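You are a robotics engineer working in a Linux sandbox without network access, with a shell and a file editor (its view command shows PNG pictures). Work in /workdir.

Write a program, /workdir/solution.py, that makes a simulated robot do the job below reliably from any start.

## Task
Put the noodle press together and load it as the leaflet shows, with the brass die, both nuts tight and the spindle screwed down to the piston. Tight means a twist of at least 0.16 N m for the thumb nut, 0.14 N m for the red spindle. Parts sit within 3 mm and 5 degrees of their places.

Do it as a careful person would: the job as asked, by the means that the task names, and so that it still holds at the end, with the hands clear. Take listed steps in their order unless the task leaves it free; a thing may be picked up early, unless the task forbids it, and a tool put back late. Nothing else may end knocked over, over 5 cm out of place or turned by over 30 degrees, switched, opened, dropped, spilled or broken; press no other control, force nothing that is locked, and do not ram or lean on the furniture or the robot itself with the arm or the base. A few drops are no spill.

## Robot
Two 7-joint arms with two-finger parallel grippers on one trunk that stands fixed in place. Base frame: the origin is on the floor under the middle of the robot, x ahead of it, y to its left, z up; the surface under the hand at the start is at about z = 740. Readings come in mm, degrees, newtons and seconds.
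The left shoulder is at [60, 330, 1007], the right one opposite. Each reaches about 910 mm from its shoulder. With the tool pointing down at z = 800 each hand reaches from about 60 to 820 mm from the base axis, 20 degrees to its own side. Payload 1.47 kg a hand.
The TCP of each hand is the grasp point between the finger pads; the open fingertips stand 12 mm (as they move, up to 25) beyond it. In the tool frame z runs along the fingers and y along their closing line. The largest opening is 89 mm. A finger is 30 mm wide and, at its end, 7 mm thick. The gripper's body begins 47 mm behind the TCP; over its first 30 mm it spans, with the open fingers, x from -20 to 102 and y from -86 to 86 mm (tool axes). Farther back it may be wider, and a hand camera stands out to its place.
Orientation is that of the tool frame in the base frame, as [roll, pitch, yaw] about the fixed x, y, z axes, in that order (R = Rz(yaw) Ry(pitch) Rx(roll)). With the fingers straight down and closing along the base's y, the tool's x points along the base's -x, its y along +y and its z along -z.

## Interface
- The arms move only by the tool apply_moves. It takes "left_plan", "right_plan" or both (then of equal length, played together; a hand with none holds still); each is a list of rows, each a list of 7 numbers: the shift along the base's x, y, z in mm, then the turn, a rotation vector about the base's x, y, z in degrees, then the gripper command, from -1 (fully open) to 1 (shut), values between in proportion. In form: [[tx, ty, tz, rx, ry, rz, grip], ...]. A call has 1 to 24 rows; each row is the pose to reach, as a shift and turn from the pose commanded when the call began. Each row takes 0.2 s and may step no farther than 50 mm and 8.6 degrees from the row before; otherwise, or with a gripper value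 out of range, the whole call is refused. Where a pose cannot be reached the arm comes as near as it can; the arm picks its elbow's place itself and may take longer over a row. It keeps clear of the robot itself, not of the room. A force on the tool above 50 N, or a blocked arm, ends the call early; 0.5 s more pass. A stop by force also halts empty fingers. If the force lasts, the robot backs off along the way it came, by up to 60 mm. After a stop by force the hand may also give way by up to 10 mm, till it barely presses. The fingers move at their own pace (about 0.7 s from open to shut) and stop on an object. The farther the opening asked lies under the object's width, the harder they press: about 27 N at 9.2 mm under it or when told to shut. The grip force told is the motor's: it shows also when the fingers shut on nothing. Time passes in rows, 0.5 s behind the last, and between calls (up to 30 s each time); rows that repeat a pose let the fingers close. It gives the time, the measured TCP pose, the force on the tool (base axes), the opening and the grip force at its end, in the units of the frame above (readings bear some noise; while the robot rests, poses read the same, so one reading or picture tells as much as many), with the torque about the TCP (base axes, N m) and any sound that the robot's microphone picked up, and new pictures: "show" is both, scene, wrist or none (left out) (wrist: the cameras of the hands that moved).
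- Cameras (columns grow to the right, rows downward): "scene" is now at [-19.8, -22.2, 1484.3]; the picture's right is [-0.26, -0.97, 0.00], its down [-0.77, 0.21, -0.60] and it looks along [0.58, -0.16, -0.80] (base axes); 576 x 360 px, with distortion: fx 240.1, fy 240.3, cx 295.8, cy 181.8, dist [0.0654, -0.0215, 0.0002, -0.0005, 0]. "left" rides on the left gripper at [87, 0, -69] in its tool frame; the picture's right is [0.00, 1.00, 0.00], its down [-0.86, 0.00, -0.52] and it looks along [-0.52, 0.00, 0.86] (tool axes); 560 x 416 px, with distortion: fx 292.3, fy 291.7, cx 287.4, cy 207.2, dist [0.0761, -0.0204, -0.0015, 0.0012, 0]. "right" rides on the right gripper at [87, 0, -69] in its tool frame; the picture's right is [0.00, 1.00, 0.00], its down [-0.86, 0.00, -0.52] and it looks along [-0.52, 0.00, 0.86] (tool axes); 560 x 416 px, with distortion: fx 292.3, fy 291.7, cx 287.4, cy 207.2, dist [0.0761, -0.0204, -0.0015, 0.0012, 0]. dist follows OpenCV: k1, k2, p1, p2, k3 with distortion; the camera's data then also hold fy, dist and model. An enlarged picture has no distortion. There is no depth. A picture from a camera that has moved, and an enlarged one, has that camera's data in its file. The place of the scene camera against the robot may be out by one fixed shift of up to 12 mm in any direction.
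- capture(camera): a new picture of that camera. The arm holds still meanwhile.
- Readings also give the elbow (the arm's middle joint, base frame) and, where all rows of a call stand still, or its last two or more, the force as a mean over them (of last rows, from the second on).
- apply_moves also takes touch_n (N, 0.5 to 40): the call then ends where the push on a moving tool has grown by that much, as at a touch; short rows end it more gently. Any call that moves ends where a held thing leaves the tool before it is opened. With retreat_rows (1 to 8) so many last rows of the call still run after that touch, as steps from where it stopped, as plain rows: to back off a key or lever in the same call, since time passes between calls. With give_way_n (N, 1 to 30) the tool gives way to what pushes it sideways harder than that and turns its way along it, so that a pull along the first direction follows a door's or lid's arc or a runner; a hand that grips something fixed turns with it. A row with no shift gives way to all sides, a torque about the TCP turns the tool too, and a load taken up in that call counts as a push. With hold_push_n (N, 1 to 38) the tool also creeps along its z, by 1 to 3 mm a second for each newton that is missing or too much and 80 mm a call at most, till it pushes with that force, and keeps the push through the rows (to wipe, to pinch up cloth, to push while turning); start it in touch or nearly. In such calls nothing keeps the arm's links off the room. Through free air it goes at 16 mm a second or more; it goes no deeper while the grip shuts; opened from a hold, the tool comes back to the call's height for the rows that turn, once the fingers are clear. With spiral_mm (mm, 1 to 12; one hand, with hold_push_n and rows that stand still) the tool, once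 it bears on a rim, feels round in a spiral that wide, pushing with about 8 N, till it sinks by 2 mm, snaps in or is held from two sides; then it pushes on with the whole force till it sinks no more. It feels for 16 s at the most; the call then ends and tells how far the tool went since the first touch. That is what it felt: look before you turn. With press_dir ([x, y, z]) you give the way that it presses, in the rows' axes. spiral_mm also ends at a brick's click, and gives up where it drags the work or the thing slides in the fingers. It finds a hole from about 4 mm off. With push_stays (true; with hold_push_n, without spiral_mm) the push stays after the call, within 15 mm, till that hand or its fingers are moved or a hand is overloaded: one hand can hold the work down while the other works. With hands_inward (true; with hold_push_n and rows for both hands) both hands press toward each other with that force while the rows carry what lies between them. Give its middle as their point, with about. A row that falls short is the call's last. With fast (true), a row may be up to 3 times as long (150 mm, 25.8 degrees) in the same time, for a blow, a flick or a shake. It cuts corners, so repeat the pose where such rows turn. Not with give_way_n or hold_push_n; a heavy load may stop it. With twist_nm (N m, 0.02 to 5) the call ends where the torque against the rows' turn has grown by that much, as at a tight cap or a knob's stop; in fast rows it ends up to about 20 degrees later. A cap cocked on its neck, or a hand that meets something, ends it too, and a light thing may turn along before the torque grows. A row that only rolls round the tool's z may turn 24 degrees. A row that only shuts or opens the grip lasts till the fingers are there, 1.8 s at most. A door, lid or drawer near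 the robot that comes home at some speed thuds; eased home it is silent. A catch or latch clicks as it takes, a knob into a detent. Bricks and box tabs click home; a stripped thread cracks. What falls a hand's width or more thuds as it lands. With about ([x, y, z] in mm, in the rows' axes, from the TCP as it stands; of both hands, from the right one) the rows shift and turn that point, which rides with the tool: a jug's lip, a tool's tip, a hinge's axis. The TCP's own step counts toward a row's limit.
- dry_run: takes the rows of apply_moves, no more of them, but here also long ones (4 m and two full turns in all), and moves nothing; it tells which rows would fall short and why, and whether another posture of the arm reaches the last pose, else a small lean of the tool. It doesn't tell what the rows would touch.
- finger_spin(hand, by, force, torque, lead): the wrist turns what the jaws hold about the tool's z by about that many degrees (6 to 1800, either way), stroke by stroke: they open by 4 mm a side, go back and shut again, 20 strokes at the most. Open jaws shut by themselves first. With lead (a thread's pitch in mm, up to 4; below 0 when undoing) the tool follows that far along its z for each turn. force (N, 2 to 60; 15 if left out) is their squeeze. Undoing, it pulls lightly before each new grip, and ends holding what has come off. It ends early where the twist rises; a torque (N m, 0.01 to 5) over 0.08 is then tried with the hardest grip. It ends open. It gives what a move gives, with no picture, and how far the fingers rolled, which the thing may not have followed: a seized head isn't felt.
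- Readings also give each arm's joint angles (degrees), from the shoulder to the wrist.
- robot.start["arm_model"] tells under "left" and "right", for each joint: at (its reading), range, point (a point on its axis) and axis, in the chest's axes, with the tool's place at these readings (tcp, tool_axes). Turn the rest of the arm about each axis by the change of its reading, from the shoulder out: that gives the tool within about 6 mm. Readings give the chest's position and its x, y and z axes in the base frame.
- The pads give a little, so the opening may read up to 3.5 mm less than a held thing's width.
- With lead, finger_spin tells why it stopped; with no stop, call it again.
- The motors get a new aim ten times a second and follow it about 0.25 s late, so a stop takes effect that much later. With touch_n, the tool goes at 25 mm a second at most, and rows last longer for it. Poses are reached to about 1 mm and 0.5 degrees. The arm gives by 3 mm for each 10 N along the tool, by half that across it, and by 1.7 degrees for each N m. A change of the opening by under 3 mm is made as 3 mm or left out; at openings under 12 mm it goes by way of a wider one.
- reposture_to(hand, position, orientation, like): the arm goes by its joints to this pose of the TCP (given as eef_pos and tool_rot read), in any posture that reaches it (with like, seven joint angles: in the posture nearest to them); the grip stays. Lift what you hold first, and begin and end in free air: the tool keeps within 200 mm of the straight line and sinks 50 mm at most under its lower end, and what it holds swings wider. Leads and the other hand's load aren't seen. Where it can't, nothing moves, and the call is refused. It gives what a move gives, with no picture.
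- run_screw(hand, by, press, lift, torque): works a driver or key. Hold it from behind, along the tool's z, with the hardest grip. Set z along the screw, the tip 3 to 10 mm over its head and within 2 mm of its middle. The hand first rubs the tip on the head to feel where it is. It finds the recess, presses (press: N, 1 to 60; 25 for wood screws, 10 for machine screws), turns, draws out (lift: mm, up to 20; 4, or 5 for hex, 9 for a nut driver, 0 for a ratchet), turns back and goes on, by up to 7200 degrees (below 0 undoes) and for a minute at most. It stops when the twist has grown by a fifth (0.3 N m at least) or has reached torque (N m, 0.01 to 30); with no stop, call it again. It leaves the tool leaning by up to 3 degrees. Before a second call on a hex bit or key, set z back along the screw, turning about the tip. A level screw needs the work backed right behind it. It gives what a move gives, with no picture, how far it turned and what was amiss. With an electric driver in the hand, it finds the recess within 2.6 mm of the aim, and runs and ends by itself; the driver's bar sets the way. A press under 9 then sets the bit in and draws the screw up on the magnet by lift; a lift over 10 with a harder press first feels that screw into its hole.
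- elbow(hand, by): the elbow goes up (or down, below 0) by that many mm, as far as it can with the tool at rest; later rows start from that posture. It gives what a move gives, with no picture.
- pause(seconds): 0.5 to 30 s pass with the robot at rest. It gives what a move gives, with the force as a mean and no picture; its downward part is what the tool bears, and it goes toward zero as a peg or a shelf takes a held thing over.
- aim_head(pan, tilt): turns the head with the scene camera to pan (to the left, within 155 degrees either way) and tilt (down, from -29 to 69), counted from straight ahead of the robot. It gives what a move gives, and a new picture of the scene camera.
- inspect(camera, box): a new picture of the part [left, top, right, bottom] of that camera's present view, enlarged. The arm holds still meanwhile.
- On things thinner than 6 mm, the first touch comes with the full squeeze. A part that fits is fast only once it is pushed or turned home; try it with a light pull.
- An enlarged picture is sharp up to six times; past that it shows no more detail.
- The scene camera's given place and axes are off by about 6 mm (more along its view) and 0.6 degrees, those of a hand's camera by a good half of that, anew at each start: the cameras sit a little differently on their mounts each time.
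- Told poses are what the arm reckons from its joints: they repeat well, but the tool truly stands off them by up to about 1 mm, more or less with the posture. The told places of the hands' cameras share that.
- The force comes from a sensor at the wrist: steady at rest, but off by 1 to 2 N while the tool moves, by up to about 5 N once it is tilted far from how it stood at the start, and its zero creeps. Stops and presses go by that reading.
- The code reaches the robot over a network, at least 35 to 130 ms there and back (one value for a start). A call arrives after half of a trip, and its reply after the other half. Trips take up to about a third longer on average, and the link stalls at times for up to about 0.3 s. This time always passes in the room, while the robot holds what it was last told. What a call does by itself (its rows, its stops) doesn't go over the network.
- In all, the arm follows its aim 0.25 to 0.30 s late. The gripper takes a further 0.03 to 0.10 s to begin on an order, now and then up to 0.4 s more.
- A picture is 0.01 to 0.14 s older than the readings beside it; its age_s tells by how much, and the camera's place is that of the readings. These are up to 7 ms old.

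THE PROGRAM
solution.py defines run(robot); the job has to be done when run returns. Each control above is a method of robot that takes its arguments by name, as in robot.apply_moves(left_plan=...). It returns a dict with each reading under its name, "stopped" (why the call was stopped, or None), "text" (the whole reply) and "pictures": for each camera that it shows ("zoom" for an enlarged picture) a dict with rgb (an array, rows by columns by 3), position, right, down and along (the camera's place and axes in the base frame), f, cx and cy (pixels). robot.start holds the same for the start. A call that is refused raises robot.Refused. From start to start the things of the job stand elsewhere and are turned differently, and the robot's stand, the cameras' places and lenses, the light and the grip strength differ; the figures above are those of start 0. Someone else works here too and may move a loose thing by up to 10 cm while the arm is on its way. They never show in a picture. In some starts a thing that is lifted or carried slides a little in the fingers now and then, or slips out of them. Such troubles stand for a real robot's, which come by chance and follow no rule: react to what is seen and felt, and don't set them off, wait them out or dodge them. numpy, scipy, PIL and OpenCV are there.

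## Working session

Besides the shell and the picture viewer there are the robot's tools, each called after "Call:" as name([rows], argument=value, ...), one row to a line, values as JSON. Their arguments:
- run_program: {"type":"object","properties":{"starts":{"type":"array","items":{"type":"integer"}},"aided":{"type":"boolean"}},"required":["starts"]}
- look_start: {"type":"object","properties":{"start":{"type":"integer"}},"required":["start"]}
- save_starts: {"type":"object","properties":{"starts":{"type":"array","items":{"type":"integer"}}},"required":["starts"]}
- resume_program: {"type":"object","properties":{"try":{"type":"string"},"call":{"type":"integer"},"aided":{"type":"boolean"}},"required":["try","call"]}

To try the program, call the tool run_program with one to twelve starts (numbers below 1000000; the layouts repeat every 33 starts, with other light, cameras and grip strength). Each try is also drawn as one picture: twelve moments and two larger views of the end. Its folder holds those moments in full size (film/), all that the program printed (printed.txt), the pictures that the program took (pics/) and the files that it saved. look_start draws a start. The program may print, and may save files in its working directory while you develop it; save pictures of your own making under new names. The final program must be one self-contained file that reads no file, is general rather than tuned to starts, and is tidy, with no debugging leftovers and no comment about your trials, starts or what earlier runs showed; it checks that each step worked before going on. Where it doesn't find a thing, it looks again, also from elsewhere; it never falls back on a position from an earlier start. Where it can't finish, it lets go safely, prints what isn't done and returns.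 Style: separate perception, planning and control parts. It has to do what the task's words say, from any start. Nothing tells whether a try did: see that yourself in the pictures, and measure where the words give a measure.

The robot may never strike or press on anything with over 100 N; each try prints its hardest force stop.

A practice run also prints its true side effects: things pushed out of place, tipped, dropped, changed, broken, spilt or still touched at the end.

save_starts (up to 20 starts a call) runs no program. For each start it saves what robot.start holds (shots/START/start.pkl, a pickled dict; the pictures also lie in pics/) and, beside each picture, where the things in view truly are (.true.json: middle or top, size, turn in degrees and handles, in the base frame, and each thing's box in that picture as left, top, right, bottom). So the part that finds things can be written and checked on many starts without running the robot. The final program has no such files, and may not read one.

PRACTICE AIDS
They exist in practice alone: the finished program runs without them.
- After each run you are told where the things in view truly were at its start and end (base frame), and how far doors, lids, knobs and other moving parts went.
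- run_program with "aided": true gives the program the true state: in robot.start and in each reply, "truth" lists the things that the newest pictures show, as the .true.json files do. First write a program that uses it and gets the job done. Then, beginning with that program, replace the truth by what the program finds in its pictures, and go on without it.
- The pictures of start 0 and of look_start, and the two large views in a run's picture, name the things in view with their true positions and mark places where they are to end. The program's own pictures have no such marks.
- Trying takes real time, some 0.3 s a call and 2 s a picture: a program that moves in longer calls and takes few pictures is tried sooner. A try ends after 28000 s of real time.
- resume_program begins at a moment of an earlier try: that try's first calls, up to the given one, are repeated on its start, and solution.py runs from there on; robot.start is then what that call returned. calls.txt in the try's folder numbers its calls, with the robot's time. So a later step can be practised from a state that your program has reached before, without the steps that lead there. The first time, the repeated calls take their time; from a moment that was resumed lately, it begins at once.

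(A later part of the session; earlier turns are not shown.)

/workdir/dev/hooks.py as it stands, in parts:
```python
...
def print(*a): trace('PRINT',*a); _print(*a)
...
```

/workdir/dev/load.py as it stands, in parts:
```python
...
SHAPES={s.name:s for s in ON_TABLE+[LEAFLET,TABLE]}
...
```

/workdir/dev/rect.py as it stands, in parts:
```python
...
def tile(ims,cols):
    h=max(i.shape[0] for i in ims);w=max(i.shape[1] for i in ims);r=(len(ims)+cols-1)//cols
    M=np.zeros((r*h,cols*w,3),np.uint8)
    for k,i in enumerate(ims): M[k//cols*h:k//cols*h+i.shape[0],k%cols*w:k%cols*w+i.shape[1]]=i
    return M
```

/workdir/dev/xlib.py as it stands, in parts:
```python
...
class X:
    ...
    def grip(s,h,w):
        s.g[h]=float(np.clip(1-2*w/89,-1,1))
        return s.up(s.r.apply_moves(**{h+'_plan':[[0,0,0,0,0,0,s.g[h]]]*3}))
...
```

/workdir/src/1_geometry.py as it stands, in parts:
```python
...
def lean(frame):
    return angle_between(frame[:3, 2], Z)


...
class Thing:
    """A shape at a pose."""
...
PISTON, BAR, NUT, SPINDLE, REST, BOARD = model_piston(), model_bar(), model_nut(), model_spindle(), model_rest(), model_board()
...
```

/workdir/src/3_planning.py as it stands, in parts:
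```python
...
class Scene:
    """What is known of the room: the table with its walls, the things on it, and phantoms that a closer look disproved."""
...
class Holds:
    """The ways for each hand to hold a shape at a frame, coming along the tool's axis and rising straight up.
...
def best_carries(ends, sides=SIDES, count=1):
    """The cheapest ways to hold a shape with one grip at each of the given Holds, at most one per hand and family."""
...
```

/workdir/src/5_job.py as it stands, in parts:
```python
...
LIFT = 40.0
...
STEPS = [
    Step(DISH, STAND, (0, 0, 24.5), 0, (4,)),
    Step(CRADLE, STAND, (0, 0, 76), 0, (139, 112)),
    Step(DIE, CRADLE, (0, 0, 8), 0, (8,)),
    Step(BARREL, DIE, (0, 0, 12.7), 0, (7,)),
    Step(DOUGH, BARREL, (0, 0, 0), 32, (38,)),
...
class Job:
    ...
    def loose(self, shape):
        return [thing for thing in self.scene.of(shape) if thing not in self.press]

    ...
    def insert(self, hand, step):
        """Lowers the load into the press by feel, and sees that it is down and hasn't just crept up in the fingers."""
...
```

```bash
cd /workdir; cp solution.py /tmp/sol_025.py; grep -v "   found\|   J \|err" runs/025_start1/log.txt | cut -c1-170 | sed -n '/step 9/,$p' | head -70; grep -h "calibrated\|head" runs/025_start*/log.txt | cut -c1-130
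```

```text
[478 897s] == step 9
[478 897s] plans spindle [('Carry', (9.5), 'right', (0, -45, 180))]
[481 906s] look spindle [(([-1.4 ,  0.33,  0.47]), 0.64, 1.66, 0.72, 71.2)]
[486 914s] closed spindle 46.80 27.7 push [-0.2 -0.3  0.2]
[488 916s] load [-2.87  0.27  1.23] [-20.17  -4.12 -22.21] 0.55 depth 9.00
[491 928s] load [ 0.49 -0.49  0.2 ] [ -9.58  -0.13 -11.47] 0.63 depth 10.50
[492 928s] press [0.48 0.22 0.03] 0.22 0.63
[496 935s] lower left 4.60
[497 936s]    ease 4.60 [-0.1 -0.1  3.2] [-0.04 -0.01 -0.02]
[498 937s]    ease 4.60 [-1.6 -0.8  6.3] [-0.08  0.07 -0.03]
[499 938s]    ease 4.60 [0.19 0.1  5.9 ] [0.03 0.04 0.02]
[500 939s]    ease 4.50 [-0.6 -0.9  6.9] [-0.05  0.   -0.01]
[501 940s]    ease 4.50 [-0.31 -0.3   7.8 ] [-0.02  0.02  0.02]
[503 941s] load [-0.03 -0.22 -0.39] [-0.04  0.16  0.17] 0.62 depth 10.50
[503 941s] inserted 4.88
[504 961s]    spiral -5.10 t: 960.7
left_eef_pos: [429.8, 399.8, 1230.3]
left_tool_rot: [-180.0, -0.2, 10.7]
left_ft_force: [0.8, 0.6, 0.6]
left_mean force: [0.54, 0.67, 0.78]
left_torque: [-0.1, 0.14, 0.02]
left_grip_width: 43
[506 962s] load [ 0.23  0.31 -0.93] [-10.    -0.83 -11.16] 0.69 depth 13.50
[507 965s] lower left 0.75
[508 965s] load [-0.01 -0.01 -0.18] [-0.03 -0.49  0.05] 0.69 depth 13.50
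[508 965s] inserted 0.90
[510 971s]    first turn 40 1005.50 [-2.64 -5.45  4.79] 0.04
[512 973s]    pull 3.70 [-0.64 -3.85 -0.31]
[515 977s] strokes right (0, -22, 0) 120 8.40 travel 17.49
[517 981s] press [-0.33  0.09 -0.46] -0.22 0.68
[518 981s] on thread [ 0.22 -0.06  0.09] 0.88
[523 992s] closed spindle 46.40 27.1 push [-0.3 -0.1 -0.1]
[526 998s]    stroke 120 z 997.30 [-0.04 -0.62  2.7 ] twist -0.05
[534 1013s]    stroke 120 z 995.60 [0.78 3.26 0.8 ] twist 0.02
[542 1028s]    stroke 120 z 995.20 [-2.67 -2.44  4.  ] twist -0.03
[550 1043s]    stroke 120 z 992.80 [4.48 1.61 2.6 ] twist 0.01
[558 1058s]    stroke 120 z 991.80 [ 0.31 -1.15  3.3 ] twist -0.04
[566 1073s]    stroke 120 z 990.50 [0.21 0.28 2.8 ] twist -0.05
[574 1088s]    stroke 120 z 989.50 [-0.05 -0.31  3.1 ] twist 0.00
[582 1103s]    stroke 120 z 987.80 [-0.84 -1.79  3.2 ] twist -0.02
[590 1117s]    stroke 120 z 987.40 [ 0.82 -0.51  3.7 ] twist 0.04
[598 1132s]    stroke 120 z 985.80 [0.97 2.   2.5 ] twist 0.03
[606 1147s]    stroke 120 z 984.70 [0.61 0.43 2.9 ] twist -0.03
[614 1161s]    stroke 73 z 983.20 [0.8  0.27 0.7 ] twist -0.23
[615 1162s]    creep 75 [ 0.2  -0.43  0.2 ] twist 0.24
[618 1166s] PRINT the spindle is tight at 0.24 N m
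[619 1166s] press [-0.15 -0.31  0.33] -0.03 0.59
[620 1166s] placed spindle [ 0.17 -0.39  1.38] 0.60 0.80
[620 1166s] PRINT the press is put together and loaded
[622 1174s] PRINT real 2355 cpu 89
[17 37s] calibrated left [ 0.96 -0.15 -0.39] [-0.07  0.06  0.16] 0.54 [527.04 -68.85 740.  ] 142.14
[28 70s] calibrated right [-1.07  1.27 -2.87] [-0.02 -0.32 -0.15] 0.52 [527.25 -69.15 740.  ] 142.14
[36 80s] head [-5.55  3.03 -0.33] [-0.6   0.47 -0.12] [0.62, 0.62, 0.62]
[18 40s] calibrated right [-4.4   1.89  0.48] [-0.11 -0.06  0.12] 0.56 [628.93  -6.65 740.  ] 91.20
[28 65s] calibrated left [ 1.22 -1.57 -4.19] [ 0.14 -0.34  0.12] 0.53 [628.88  -6.82 740.  ] 90.98
[36 76s] head [ -2.07   0.75 -13.33] [-0.51  0.57  0.33] [0.68, 0.67, 0.67]
[17 38s] calibrated left [-4.5   0.18  2.81] [-0.02  0.19  0.12] 0.59 [598.93 -51.57 740.  ] 169.24
[30 70s] calibrated right [-2.33  0.27 -5.65] [-0.17  0.18 -0.35] 0.60 [599.66 -51.52 740.  ] 169.26
[37 79s] head [0.47 6.38 7.67] [-0.66  0.13 -0.43] [0.6, 0.6, 0.6]
[17 38s] calibrated left [ -0.68  -0.6  -10.91] [ 0.08 -0.29 -0.16] 0.57 [ 504.18 -102.62  740.  ] 78.89
[27 67s] calibrated right [ 4.03  4.61 -2.52] [ 0.14 -0.23  0.3 ] 0.53 [ 504.16 -103.32  740.  ] 78.44
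[35 77s] head [-8.51  2.29 11.87] [ 0.02  0.33 -0.18] [0.64, 0.64, 0.64]
[16 38s] calibrated right [-4.32  3.22 -0.85] [ 0.19  0.12 -0.14] 0.55 [533.43 279.3  740.  ] 111.12
[27 65s] calibrated left [ 2.15  1.17 -2.97] [-0.16 -0.39  0.17] 0.55 [533.26 280.06 740.  ] 111.30
[35 75s] head [ 0.14 -1.06  2.99] [-0.33  0.04 -0.15] [0.67, 0.67, 0.67]
[17 38s] calibrated left [-1.51  0.24  1.73] [-0.25  0.38  0.14] 0.66 [553.61 -66.92 740.  ] 151.13
[27 69s] calibrated right [-0.97 -0.99  4.47] [0.05 0.11 0.53] 0.54 [554.16 -66.26 740.  ] 151.14
[34 78s] head [ 0.01  1.51 -2.04] [ 0.24  0.45 -0.54] [0.57, 0.58, 0.58]
```

```bash
cd /workdir; grep -v "   found\|   J \|err\|ease" runs/025_start0/log.txt | cut -c1-200 | sed -n '/step 0/,/step 1/p' | head -14;  grep -v "   found\|   J \|err\|ease" runs/025_start0/log.txt | cut -c1-200 | sed -n '/step 7/,$p' | head -36; grep -v "   J \|err\|ease" runs/025_start4/log.txt | cut -c1-200 | sed -n '/step 9/,$p' | head -12; grep found runs/025_start4/log.txt | grep spindle
```

```text
[36 80s] == step 0
[36 80s] plans dish [('Carry', (2.3), 'left', (0, 0, 0))]
[38 96s] look dish [(([-2.35, -0.66,  0.39]), 0.89, 2.29, 0.7, 0.0), (([-12.58,  -1.38,   1.4 ]), 0.49, 1.11, 0.0, 180.0)]
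[43 103s] closed dish 0.00 21.7 push [0.1 0.1 0.1]
[45 106s] PRINT setback: the fingers didn't close on the dish
[45 106s] == step 0
[45 106s] plans dish [('Carry', (2.3), 'left', (0, 0, 0))]
[47 108s] look dish []
[48 108s] look wider dish [(([ 88.8 , -12.63,   0.33]), 0.91, 1.84, 0.64, 0.0)]
[48 108s] PRINT setback: the dish lies differently than seen before
[48 108s] == step 0
[48 108s] plans dish [('Carry', (2.4), 'left', (0, 0, 0))]
[50 110s] look dish [(([-0.37,  0.32, -0.35]), 0.9, 2.33, 0.72, 0.0), (([-10.27,  -2.54,   0.6 ]), 0.47, 1.13, 0.0, 180.0)]
[55 118s] closed dish 6.80 26.9 push [ 0.2 -0.   0.1]
[227 379s] == step 7
[227 379s] plans thumb nut [('Carry', (3.5), 'left', (0, 0, 0))]
[231 390s] look thumb nut [(([-0.6 , -0.66, -0.05]), 0.85, 2.26, 0.63, 0.0), (([-0.57, -0.7 ,  0.03]), 0.57, 1.52, 0.42, 180.0), (([ 0.6 , -4.27,  6.56]), 0.35, 1.24, 0.71, 90.0)]
[236 397s] closed thumb nut 30.00 27.3 push [ 0.3 -0.4  0.4]
[238 399s] load [-0.76  1.64 -0.06] [0.53 0.08 0.  ] 0.88 depth 11.00
[239 401s] STOP apply_moves stopped in row 5 (left hand): the held thing left the tool; the commanded pose is now the measured one
[239 401s] PRINT setback: the thumb nut slipped in the left hand
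[239 401s] == step 7
[240 402s] lost thumb nut at [324.55 -96.09 907.72]
[247 413s]    suspect [382.87 -79.11 747.57] 0.43 1.25 [(180, 0.59, 1.63, 0.42)]
[247 413s] plans thumb nut [('Handover', (21.1), 'left', (0, -180, 0))]
[253 456s] look thumb nut [(([-0.4 ,  0.83,  0.12]), 0.67, 1.8, 0.47, 180.0), (([-1.37, -3.11,  0.32]), 0.49, 1.6, 0.53, 0.0), (([-0.13,  1.15,  6.87]), 0.35, 1.15, 0.54, 90.0)]
[258 463s] closed thumb nut 29.60 26.8 push [-0.2  0.4  0. ]
[260 464s] load [-0.64  0.4   0.63] [-0.07  0.65  0.  ] 0.70 depth 6.00
[264 475s] load [-0.46  0.18  0.  ] [-0.09 -0.04  0.  ] 0.73 depth 6.00
[266 480s] handover [ 0.64  0.12 -1.17] 0.85
[271 487s] closed thumb nut 29.60 26.4 push [1.8 1.1 0.1]
[276 496s] load [-0.16  0.33  1.22] [0.16 0.21 0.  ] 0.89 depth 10.00
[280 505s] load [-0.27  0.05 -0.64] [ 0.12  0.23 -0.  ] 0.87 depth 11.00
[281 505s] press [ 0.75 -0.33  0.6 ] 0.10 0.48
[285 512s] lower left -0.98
[286 512s] load [-0.17  0.12  0.07] [ 0.06  0.32 -0.  ] 0.86 depth 11.00
[286 512s] inserted -1.05
[288 516s]    first turn 45 981.20 [-0.54 -1.78  3.4 ] 0.03
[290 518s]    first turn 45 981.00 [-2.3 -2.4  3.8] 0.04
[292 521s]    first turn 45 980.80 [-2.28 -2.56  4.  ] 0.03
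[294 524s]    first turn 45 980.60 [-4.1 -3.2  4.7] 0.01
[296 526s]    pull 1.50 [-1.7  0.6 -0.2]
[300 535s]    first turn 45 987.00 [ 1.06 -1.68  3.6 ] 0.01
[302 538s]    first turn 45 986.90 [ 0.9 -1.5  4.3] 0.02
[304 541s]    first turn 45 987.00 [-0.78 -2.36  5.7 ] 0.01
[306 544s]    first turn 45 987.00 [-1.5 -1.7  4.2] 0.01
[308 546s]    pull 2.80 [ 0.6 -0.1 -0.1]
[311 550s] strokes right (0, 0, 0) 180 5.40 travel 13.94
[314 557s] press [-0.26  0.03  0.31] -0.19 0.43
[315 557s] on thread [ 0.81 -0.25  1.71] 0.14
[501 916s] == step 9
[501 916s] plans spindle [('Carry', (6.5), 'right', (0, -37, 0))]
[503 922s] look spindle []
[504 922s] look wider spindle [(([12.45,  4.69,  1.45]), 0.44, 1.18, 0.18, 70.5), (([-10.53,   5.89,   0.88]), 0.38, 1.08, 0.02, 71.3)]
[504 922s] PRINT setback: the spindle isn't where it was seen
[504 922s] == step 9
[558 1062s] PRINT setback: the spindle is nowhere to be seen
[558 1062s] PRINT stopped: the spindle is nowhere to be seen
[558 1062s] PRINT not done: spindle
[560 1069s] PRINT real 2007 cpu 111
[35 77s]    found spindle rest [ 515.64 -445.69  754.15] 0 0.73 1.76 0.38
[35 77s]    found spindle [ 370.36 -330.68  755.37] 72 0.59 1.54 0.65
```

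```bash
cd /workdir
python3 - <<'E'
import cv2,glob,sys,pickle
sys.path.insert(0,'dev'); from rect import tile
out=[]
for r in (4,1,3,7,8):
    for f in sorted(glob.glob('runs/025_start%d/v*.pkl'%r)):
        d=pickle.load(open(f,'rb'))
        if len(d['press'])==10 and ('look' in f or 'load' in f) : out.append(f[:-3]+'jpg')
print([o[9:-4] for o in out])
sel=[o for o in out if 'start4' in o][:2]
for r in (1,3,7,8):
    m=[o for o in out if 'start%d'%r in o]; sel+=[m[0],m[2]] if r!=8 else [m[0]]
cv2.imwrite('/tmp/a.png',tile([cv2.resize(cv2.imread(f),(500,372),interpolation=cv2.INTER_AREA) for f in sel],3))
E
for r in 3 7 8; do grep -v "   J \|ease\|stroke [0-9]\|left_" runs/025_start$r/log.txt | sed -n '/step 9/,$p' | grep "plans\|look\|load\|inserted\|pull\|strokes\|lost\|suspect\|first\|creep" | cut -c1-150; echo; done
```

```text
['start4/v069_look', 'start4/v070_look', 'start1/v069_look', 'start1/v070_load', 'start1/v071_load', 'start1/v073_load', 'start1/v074_load', 'start1/v075_load', 'start3/v077_look', 'start3/v078_load', 'start3/v079_load', 'start3/v081_load', 'start7/v076_look', 'start7/v077_load', 'start7/v078_load', 'start7/v080_load', 'start8/v070_look', 'start8/v073_look', 'start8/v074_load', 'start8/v075_load', 'start8/v077_load', 'start8/v078_load', 'start8/v080_load']
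[633 1086s] plans spindle [('Carry', (8.5), 'right', (0, -30, 0))]
[635 1093s] look spindle [(([-1.72,  1.25, -0.1 ]), 0.85, 2.17, 0.55, 70.9)]
[642 1103s] load [ 0.47 -0.48 -0.28] [-0.48  0.25 -0.29] 0.82 depth 13.50
[645 1112s] load [ 0.41  0.1  -0.2 ] [-0.04  0.27 -0.05] 0.82 depth 14.00
[658 1128s] load [-1.39  0.25  1.1 ] [ 0.33  0.25 -0.37] 0.84 depth 15.00
[658 1128s] inserted 0.70
[660 1134s]    first turn 43 1009.60 [ 1.82 -1.55  4.41] 0.18
[662 1137s]    first turn 43 1009.00 [ 1.66 -2.13  5.2 ] 0.18
[664 1140s]    first turn 43 1008.50 [ 1.17 -1.32  6.  ] 0.14
[666 1142s]    pull 4.20 [ 1.67 -1.62  0.4 ]
[669 1146s] strokes right (0, 0, 0) 180 5.10 travel 16.15
[739 1296s]    creep 39 [ 0.21 -0.87  0.1 ] twist 0.17
[740 1297s]    creep 41 [ 0.09 -1.2  -0.1 ] twist 0.18
[741 1298s]    creep 43 [-0.03 -1.03 -0.1 ] twist 0.20
[742 1299s]    creep 45 [ 0.05 -1.06  0.  ] twist 0.20
[743 1300s]    creep 47 [-0.17 -1.09  0.  ] twist 0.22
[744 1301s]    creep 49 [-0.09 -0.91  0.1 ] twist 0.23
[745 1302s]    creep 51 [-0.11 -1.04  0.  ] twist 0.23
[746 1303s]    creep 53 [ 0.07 -1.06 -0.1 ] twist 0.46
[751 1307s] PRINT the press is put together and loaded

[534 932s] plans spindle [('Carry', (9.0), 'right', (0, 45, 180))]
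[537 944s] look spindle [(([ 3.55, -0.2 ,  0.18]), 0.78, 1.97, 0.48, 71.0), (([ 4.64, -9.24, 17.28]), 0.38, 1.09, 0.73, 178.0)]
[544 954s] load [-0.51  0.35 -0.06] [ 21.36   0.02 -20.76] 0.85 depth 15.00
[548 968s] load [ 0.12 -0.43  0.14] [-0.36  0.27 -0.28] 0.88 depth 15.00
[554 976s] load [-0.45  0.27 -0.02] [ 0.45  0.19 -0.1 ] 0.88 depth 15.00
[554 976s] inserted 0.02
[556 981s]    first turn 40 1007.40 [-0.77  0.88  2.  ] 0.06
[558 984s]    first turn 40 1007.60 [-1.04  1.55  4.9 ] 0.07
[560 986s]    pull 5.60 [-1.14  0.55 -2.5 ]
[563 991s] strokes left (0, 5, 0) 180 4.20 travel 16.84
[633 1140s]    creep 89 [0.97 0.11 0.2 ] twist 0.17
[634 1140s]    creep 91 [1.  0.2 0.1] twist 0.18
[635 1142s]    creep 93 [1.13 0.29 0.1 ] twist 0.21
[636 1142s]    creep 95 [1.15 0.28 0.2 ] twist 0.23
[637 1144s]    creep 97 [1.28 0.57 0.1 ] twist 0.26
[642 1148s] PRINT the press is put together and loaded

[475 897s] plans spindle [('Carry', (9.7), 'left', (0, -30, 0))]
[479 912s] look spindle [(([ 0.39, -1.73,  1.16]), 0.79, 2.05, 0.46, 70.4)]
[486 924s] lost spindle at [ 550.51 -345.04  796.89]
[492 939s]    suspect [ 480.72 -364.4   771.45] 0.53 1.12 [(179, 0.73, 1.69, 0.21)]
[492 939s] plans spindle [('Handover', (15.8), 'right', (1, 165, 180))]
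[494 973s] look spindle [(([ 0.58,  0.86, -0.54]), 0.73, 1.65, 0.25, 178.7)]
[501 984s] load [ 0.46 -0.39 -1.02] [-0.68 -4.09  0.22] 0.63 depth 15.00
[504 992s] load [-1.5   0.38  3.34] [-0.48 -1.45 -0.15] 0.67 depth 15.00
[517 1016s] load [-0.49 -0.15  1.84] [ 1.2   1.86 -0.11] 0.77 depth 12.00
[519 1023s] load [-0.38 -0.23 -0.28] [ 0.18  0.14 -0.16] 0.71 depth 12.00
[530 1037s] load [-0.09  0.04  0.72] [-0.03 -0.78  0.43] 0.74 depth 11.00
[530 1037s] inserted 0.36
[532 1042s]    first turn 40 1014.30 [ 2.11 -0.68  4.4 ] 0.01
[534 1045s]    first turn 40 1013.90 [ 2.24 -0.47  4.7 ] 0.04
[536 1048s]    first turn 40 1013.50 [0.84 2.39 4.9 ] 0.04
[538 1050s]    pull 3.40 [ 1.94  0.99 -0.  ]
[541 1054s] strokes right (0, 5, 0) 180 4.90 travel 15.85
[611 1205s]    creep 49 [ 0.03 -1.11  0.  ] twist 0.19
[612 1206s]    creep 51 [-0.09 -1.02  0.1 ] twist 0.20
[613 1207s]    creep 53 [-0.   -1.03  0.2 ] twist 0.21
[614 1208s]    creep 55 [-0.32 -0.84  0.3 ] twist 0.23
[615 1209s]    creep 57 [-0.04 -0.95 -0.  ] twist 0.24
[616 1210s]    creep 59 [-0.16 -0.56  0.1 ] twist 0.25
[621 1215s] PRINT the press is put together and loaded
```

View /tmp/a.png

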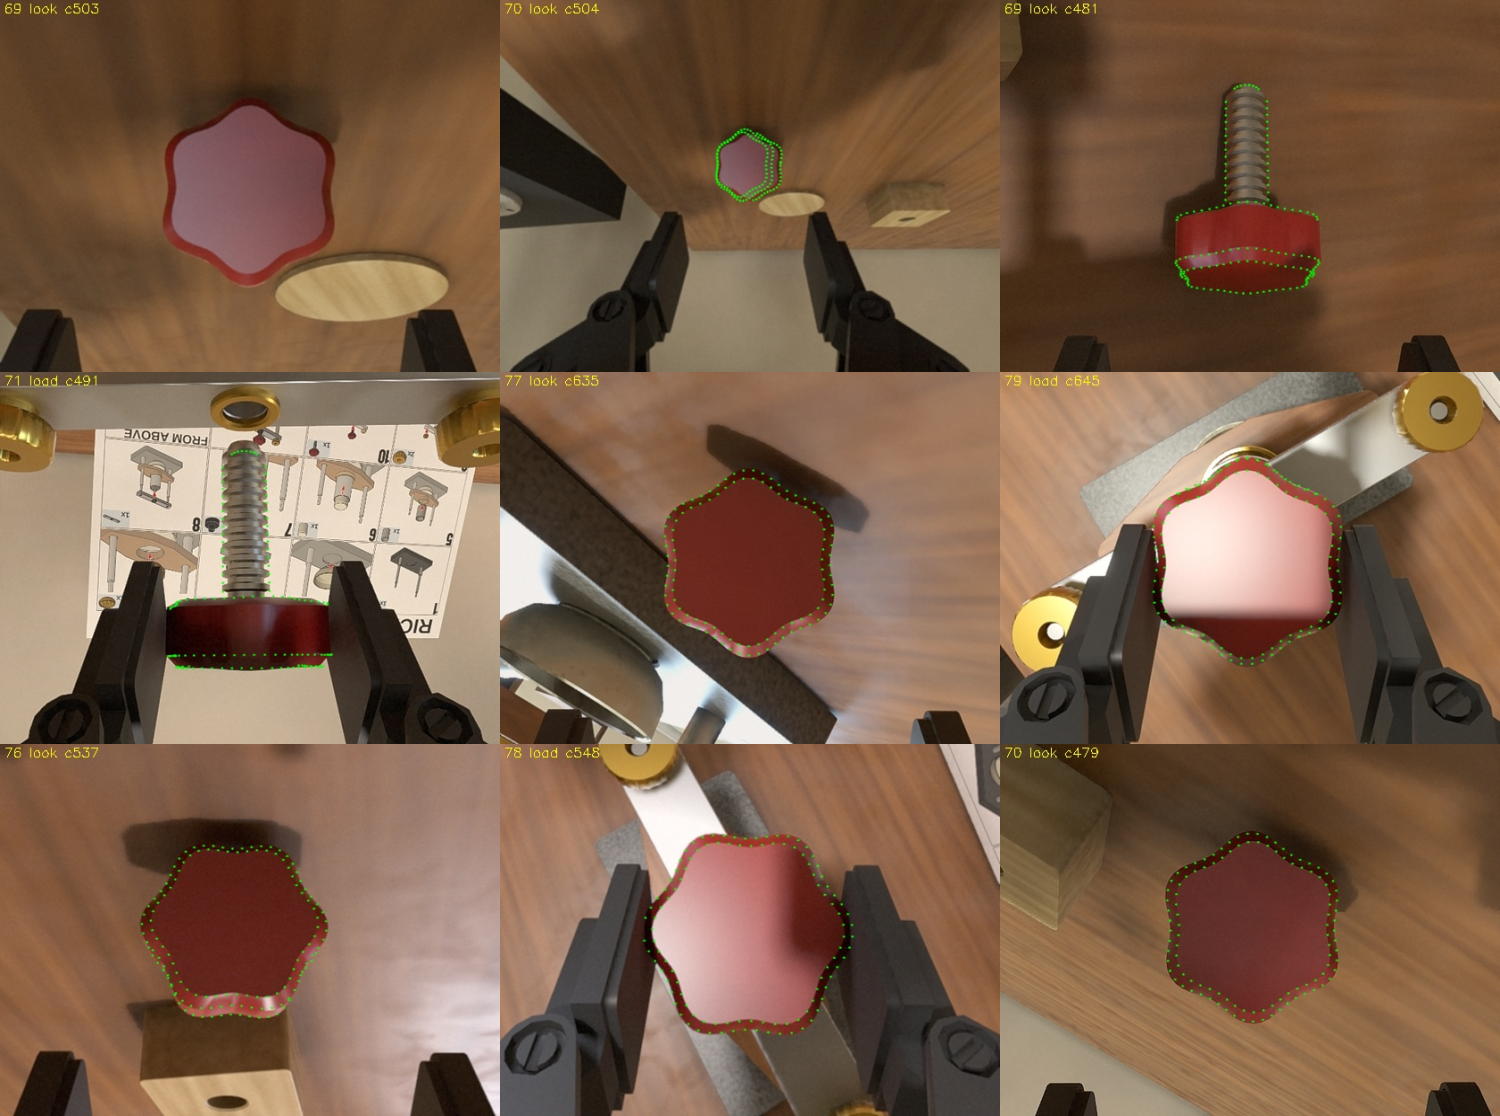

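```bash
cd /workdir; grep -v "   found\|   J \|err\|ease" runs/025_start0/log.txt | cut -c1-200 | sed -n '/on thread/,$p' | head -8; grep -v "   found\|   J \|left_" runs/025_start7/log.txt | cut -c1-120 | sed -n '/step 6/,/step 7/p' | sed -n '5,75p' | awk '!/ease/ || (n++%3==0)'; cat >> dev/load.py <<'E'
def load_state(run,call=None):
    fs=sorted(glob.glob('/workdir/runs/%s*/state_c*.pkl'%run),key=lambda f:int(f.split('_c')[-1][:-4]))
    d=pickle.load(open(fs[-1] if call is None else [f for f in fs if f.endswith('_c%d.pkl'%call)][0],'rb')); th=lambda t:t and Thing(SHAPES[t[0]],t[1])
    job=Job.__new__(Job); job.scene=Scene(th(d['table']),[th(t) for t in d['things']]); job.press=[job.scene.things[i] for i in d['press']]; return job
trace=show=lambda *a:0
E
cat > dev/c3.py <<'E'
exec(open('/workdir/dev/load.py').read())
job=load_state('025_start0'); step=STEPS[7]
for t in job.scene.things:
    if t not in job.press: print(t.shape.name,t.centre,round(lean(t.frame)),t.frame[:3,2])
for thing in job.loose(NUT):
    picks=Holds(job.scene,NUT,thing.frame,LIFT,[thing]); print([(round(c.cost,1),c.side,c.grip.family) for c in best_carries([picks],count=5)])
E
python3 dev/c3.py
```

```text
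[315 557s] on thread [ 0.81 -0.25  1.71] 0.14
[315 557s] PRINT setback: the thumb nut doesn't sit in its place
[315 557s] == step 7
[328 577s]    suspect [ 490.51 -388.76  754.91] 0.44 1.19 [(90, 0.55, 1.3, 0.29)]
[328 577s] plans thumb nut []
[328 577s] PRINT setback: no hand can bring the thumb nut to its place
[328 577s] == step 7
[328 577s] plans thumb nut []
[190 323s] closed cross bar 28.00 28.2 push [ 0.1 -0.2 -0.2]
[192 324s]       err [-0.65 -0.37  0.73]
[192 324s] load [-1.14 -0.05  0.52] [ 0.03 -0.15  0.09] 0.67 depth 11.00
[195 332s]       err [-0.36  0.87 -0.37]
[195 332s] load [-0.21  0.19  0.49] [-0.1  -0.19 -0.2 ] 0.68 depth 9.00
[196 332s] press [ 0.75  0.18 -0.17] -0.74 0.51
[200 338s] lower left 27.68
[201 339s]    ease 26.00 [0.01 0.09 0.2 ] [ 0.02  0.02 -0.  ]
[204 342s]    ease 21.10 [ 0.41 -0.63  3.3 ] [0.23 0.11 0.01]
[207 345s]    ease 16.90 [-0.19  1.17  4.9 ] [ 0.25  0.13 -0.03]
[210 348s]    ease 16.90 [-2.29  0.18  8.7 ] [0.03 0.1  0.05]
[212 349s]       err [-0.26  0.1   0.  ]
[212 349s] load [ 0.39 -0.32 -0.26] [-0.13 -7.59  0.2 ] 0.64 depth 11.00
[212 349s] inserted 17.24
[213 355s] STOP apply_moves stopped in row 2 (left hand): it sank and bears again, or is held from two sides; the comman
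[213 355s]    spiral -6.00 t: 355.1
[215 356s]       err [0.02 0.74 0.02]
[215 356s] load [-0.03  0.34 -0.04] [-0.07  0.05 -0.19] 0.66 depth 9.00
[216 358s] lower left 11.15
[219 361s]    ease 11.10 [-2.92  0.49  9.  ] [0.01 0.1  0.03]
[222 363s]       err [-0.74  0.25 -0.42]
[222 363s] load [-0.41 -0.1   0.24] [-0.26 -0.11 -0.1 ] 0.66 depth 10.00
[222 363s] inserted 10.80
[223 365s] lower left 10.80
[225 367s]    ease 10.70 [-1.12  0.4   6.9 ] [-0.03  0.01  0.02]
[229 370s]       err [ 0.24  0.18 -0.55]
[229 370s] load [ 0.1  -0.05 -0.07] [-0.23  0.1  -0.03] 0.66 depth 10.00
[229 370s] inserted 10.67
[236 379s] PRINT setback: the cross bar doesn't go in; it stays 11 mm too high
[236 379s] == step 6
[238 380s]       err [-0.1   0.2  -0.23]
[238 380s] load [0.26 0.01 0.19] [-0.08 -0.34  0.14] 0.66 depth 10.00
[240 384s]       err [-0.78  0.77 -0.89]
[240 384s] load [-0.7   0.09  0.07] [-0.02 -0.13 -0.05] 0.72 depth 10.00
[241 384s] press [-1.19 -1.15  0.27] -0.91 0.47
[245 390s] lower left 26.09
[246 391s]    ease 24.50 [-0.2  0.1  0.1] [0.   0.05 0.03]
[249 396s] lower left -0.11
[250 396s]       err [ 0.37  0.59 -0.71]
[250 396s] load [ 1.04 -0.1  -0.14] [-0.19  0.06 -0.13] 0.75 depth 10.00
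[250 396s] inserted 0.17
[253 400s] press [-0.65 -0.36 -0.35] 0.41 0.52
[254 400s] placed cross bar [-0.48 -0.1  -0.39] 1.01 0.75
[254 400s]       err [-0.52 -0.42 -0.63]
[254 400s] == step 7
leaflet [723.01  67.39 875.72] 0 [0. 0. 1.]
dough board [ 322.77 -423.29  742.11] 0 [0. 0. 1.]
steel die [453.08 316.15 750.02] 0 [0. 0. 1.]
thumb nut [ 454.92 -501.62  748.23] 0 [0. 0. 1.]
spindle rest [ 503.08 -441.25  754.51] 0 [0. 0. 1.]
spindle [ 295.76 -317.31  754.81] 71 [0.39 0.86 0.32]
thumb nut [ 487.83 -392.1   755.  ] 90 [-0.83 -0.55  0.  ]
[(np.float64(2.9), 'right', (0, 0, 0)), (np.float64(2.9), 'right', (0, 0, 180)), (np.float64(3.0), 'right', (0, -5, 180)), (np.float64(3.0), 'right', (0, 5, 0)), (np.float64(3.2), 'right', (0, -10, 180))]
[]
```

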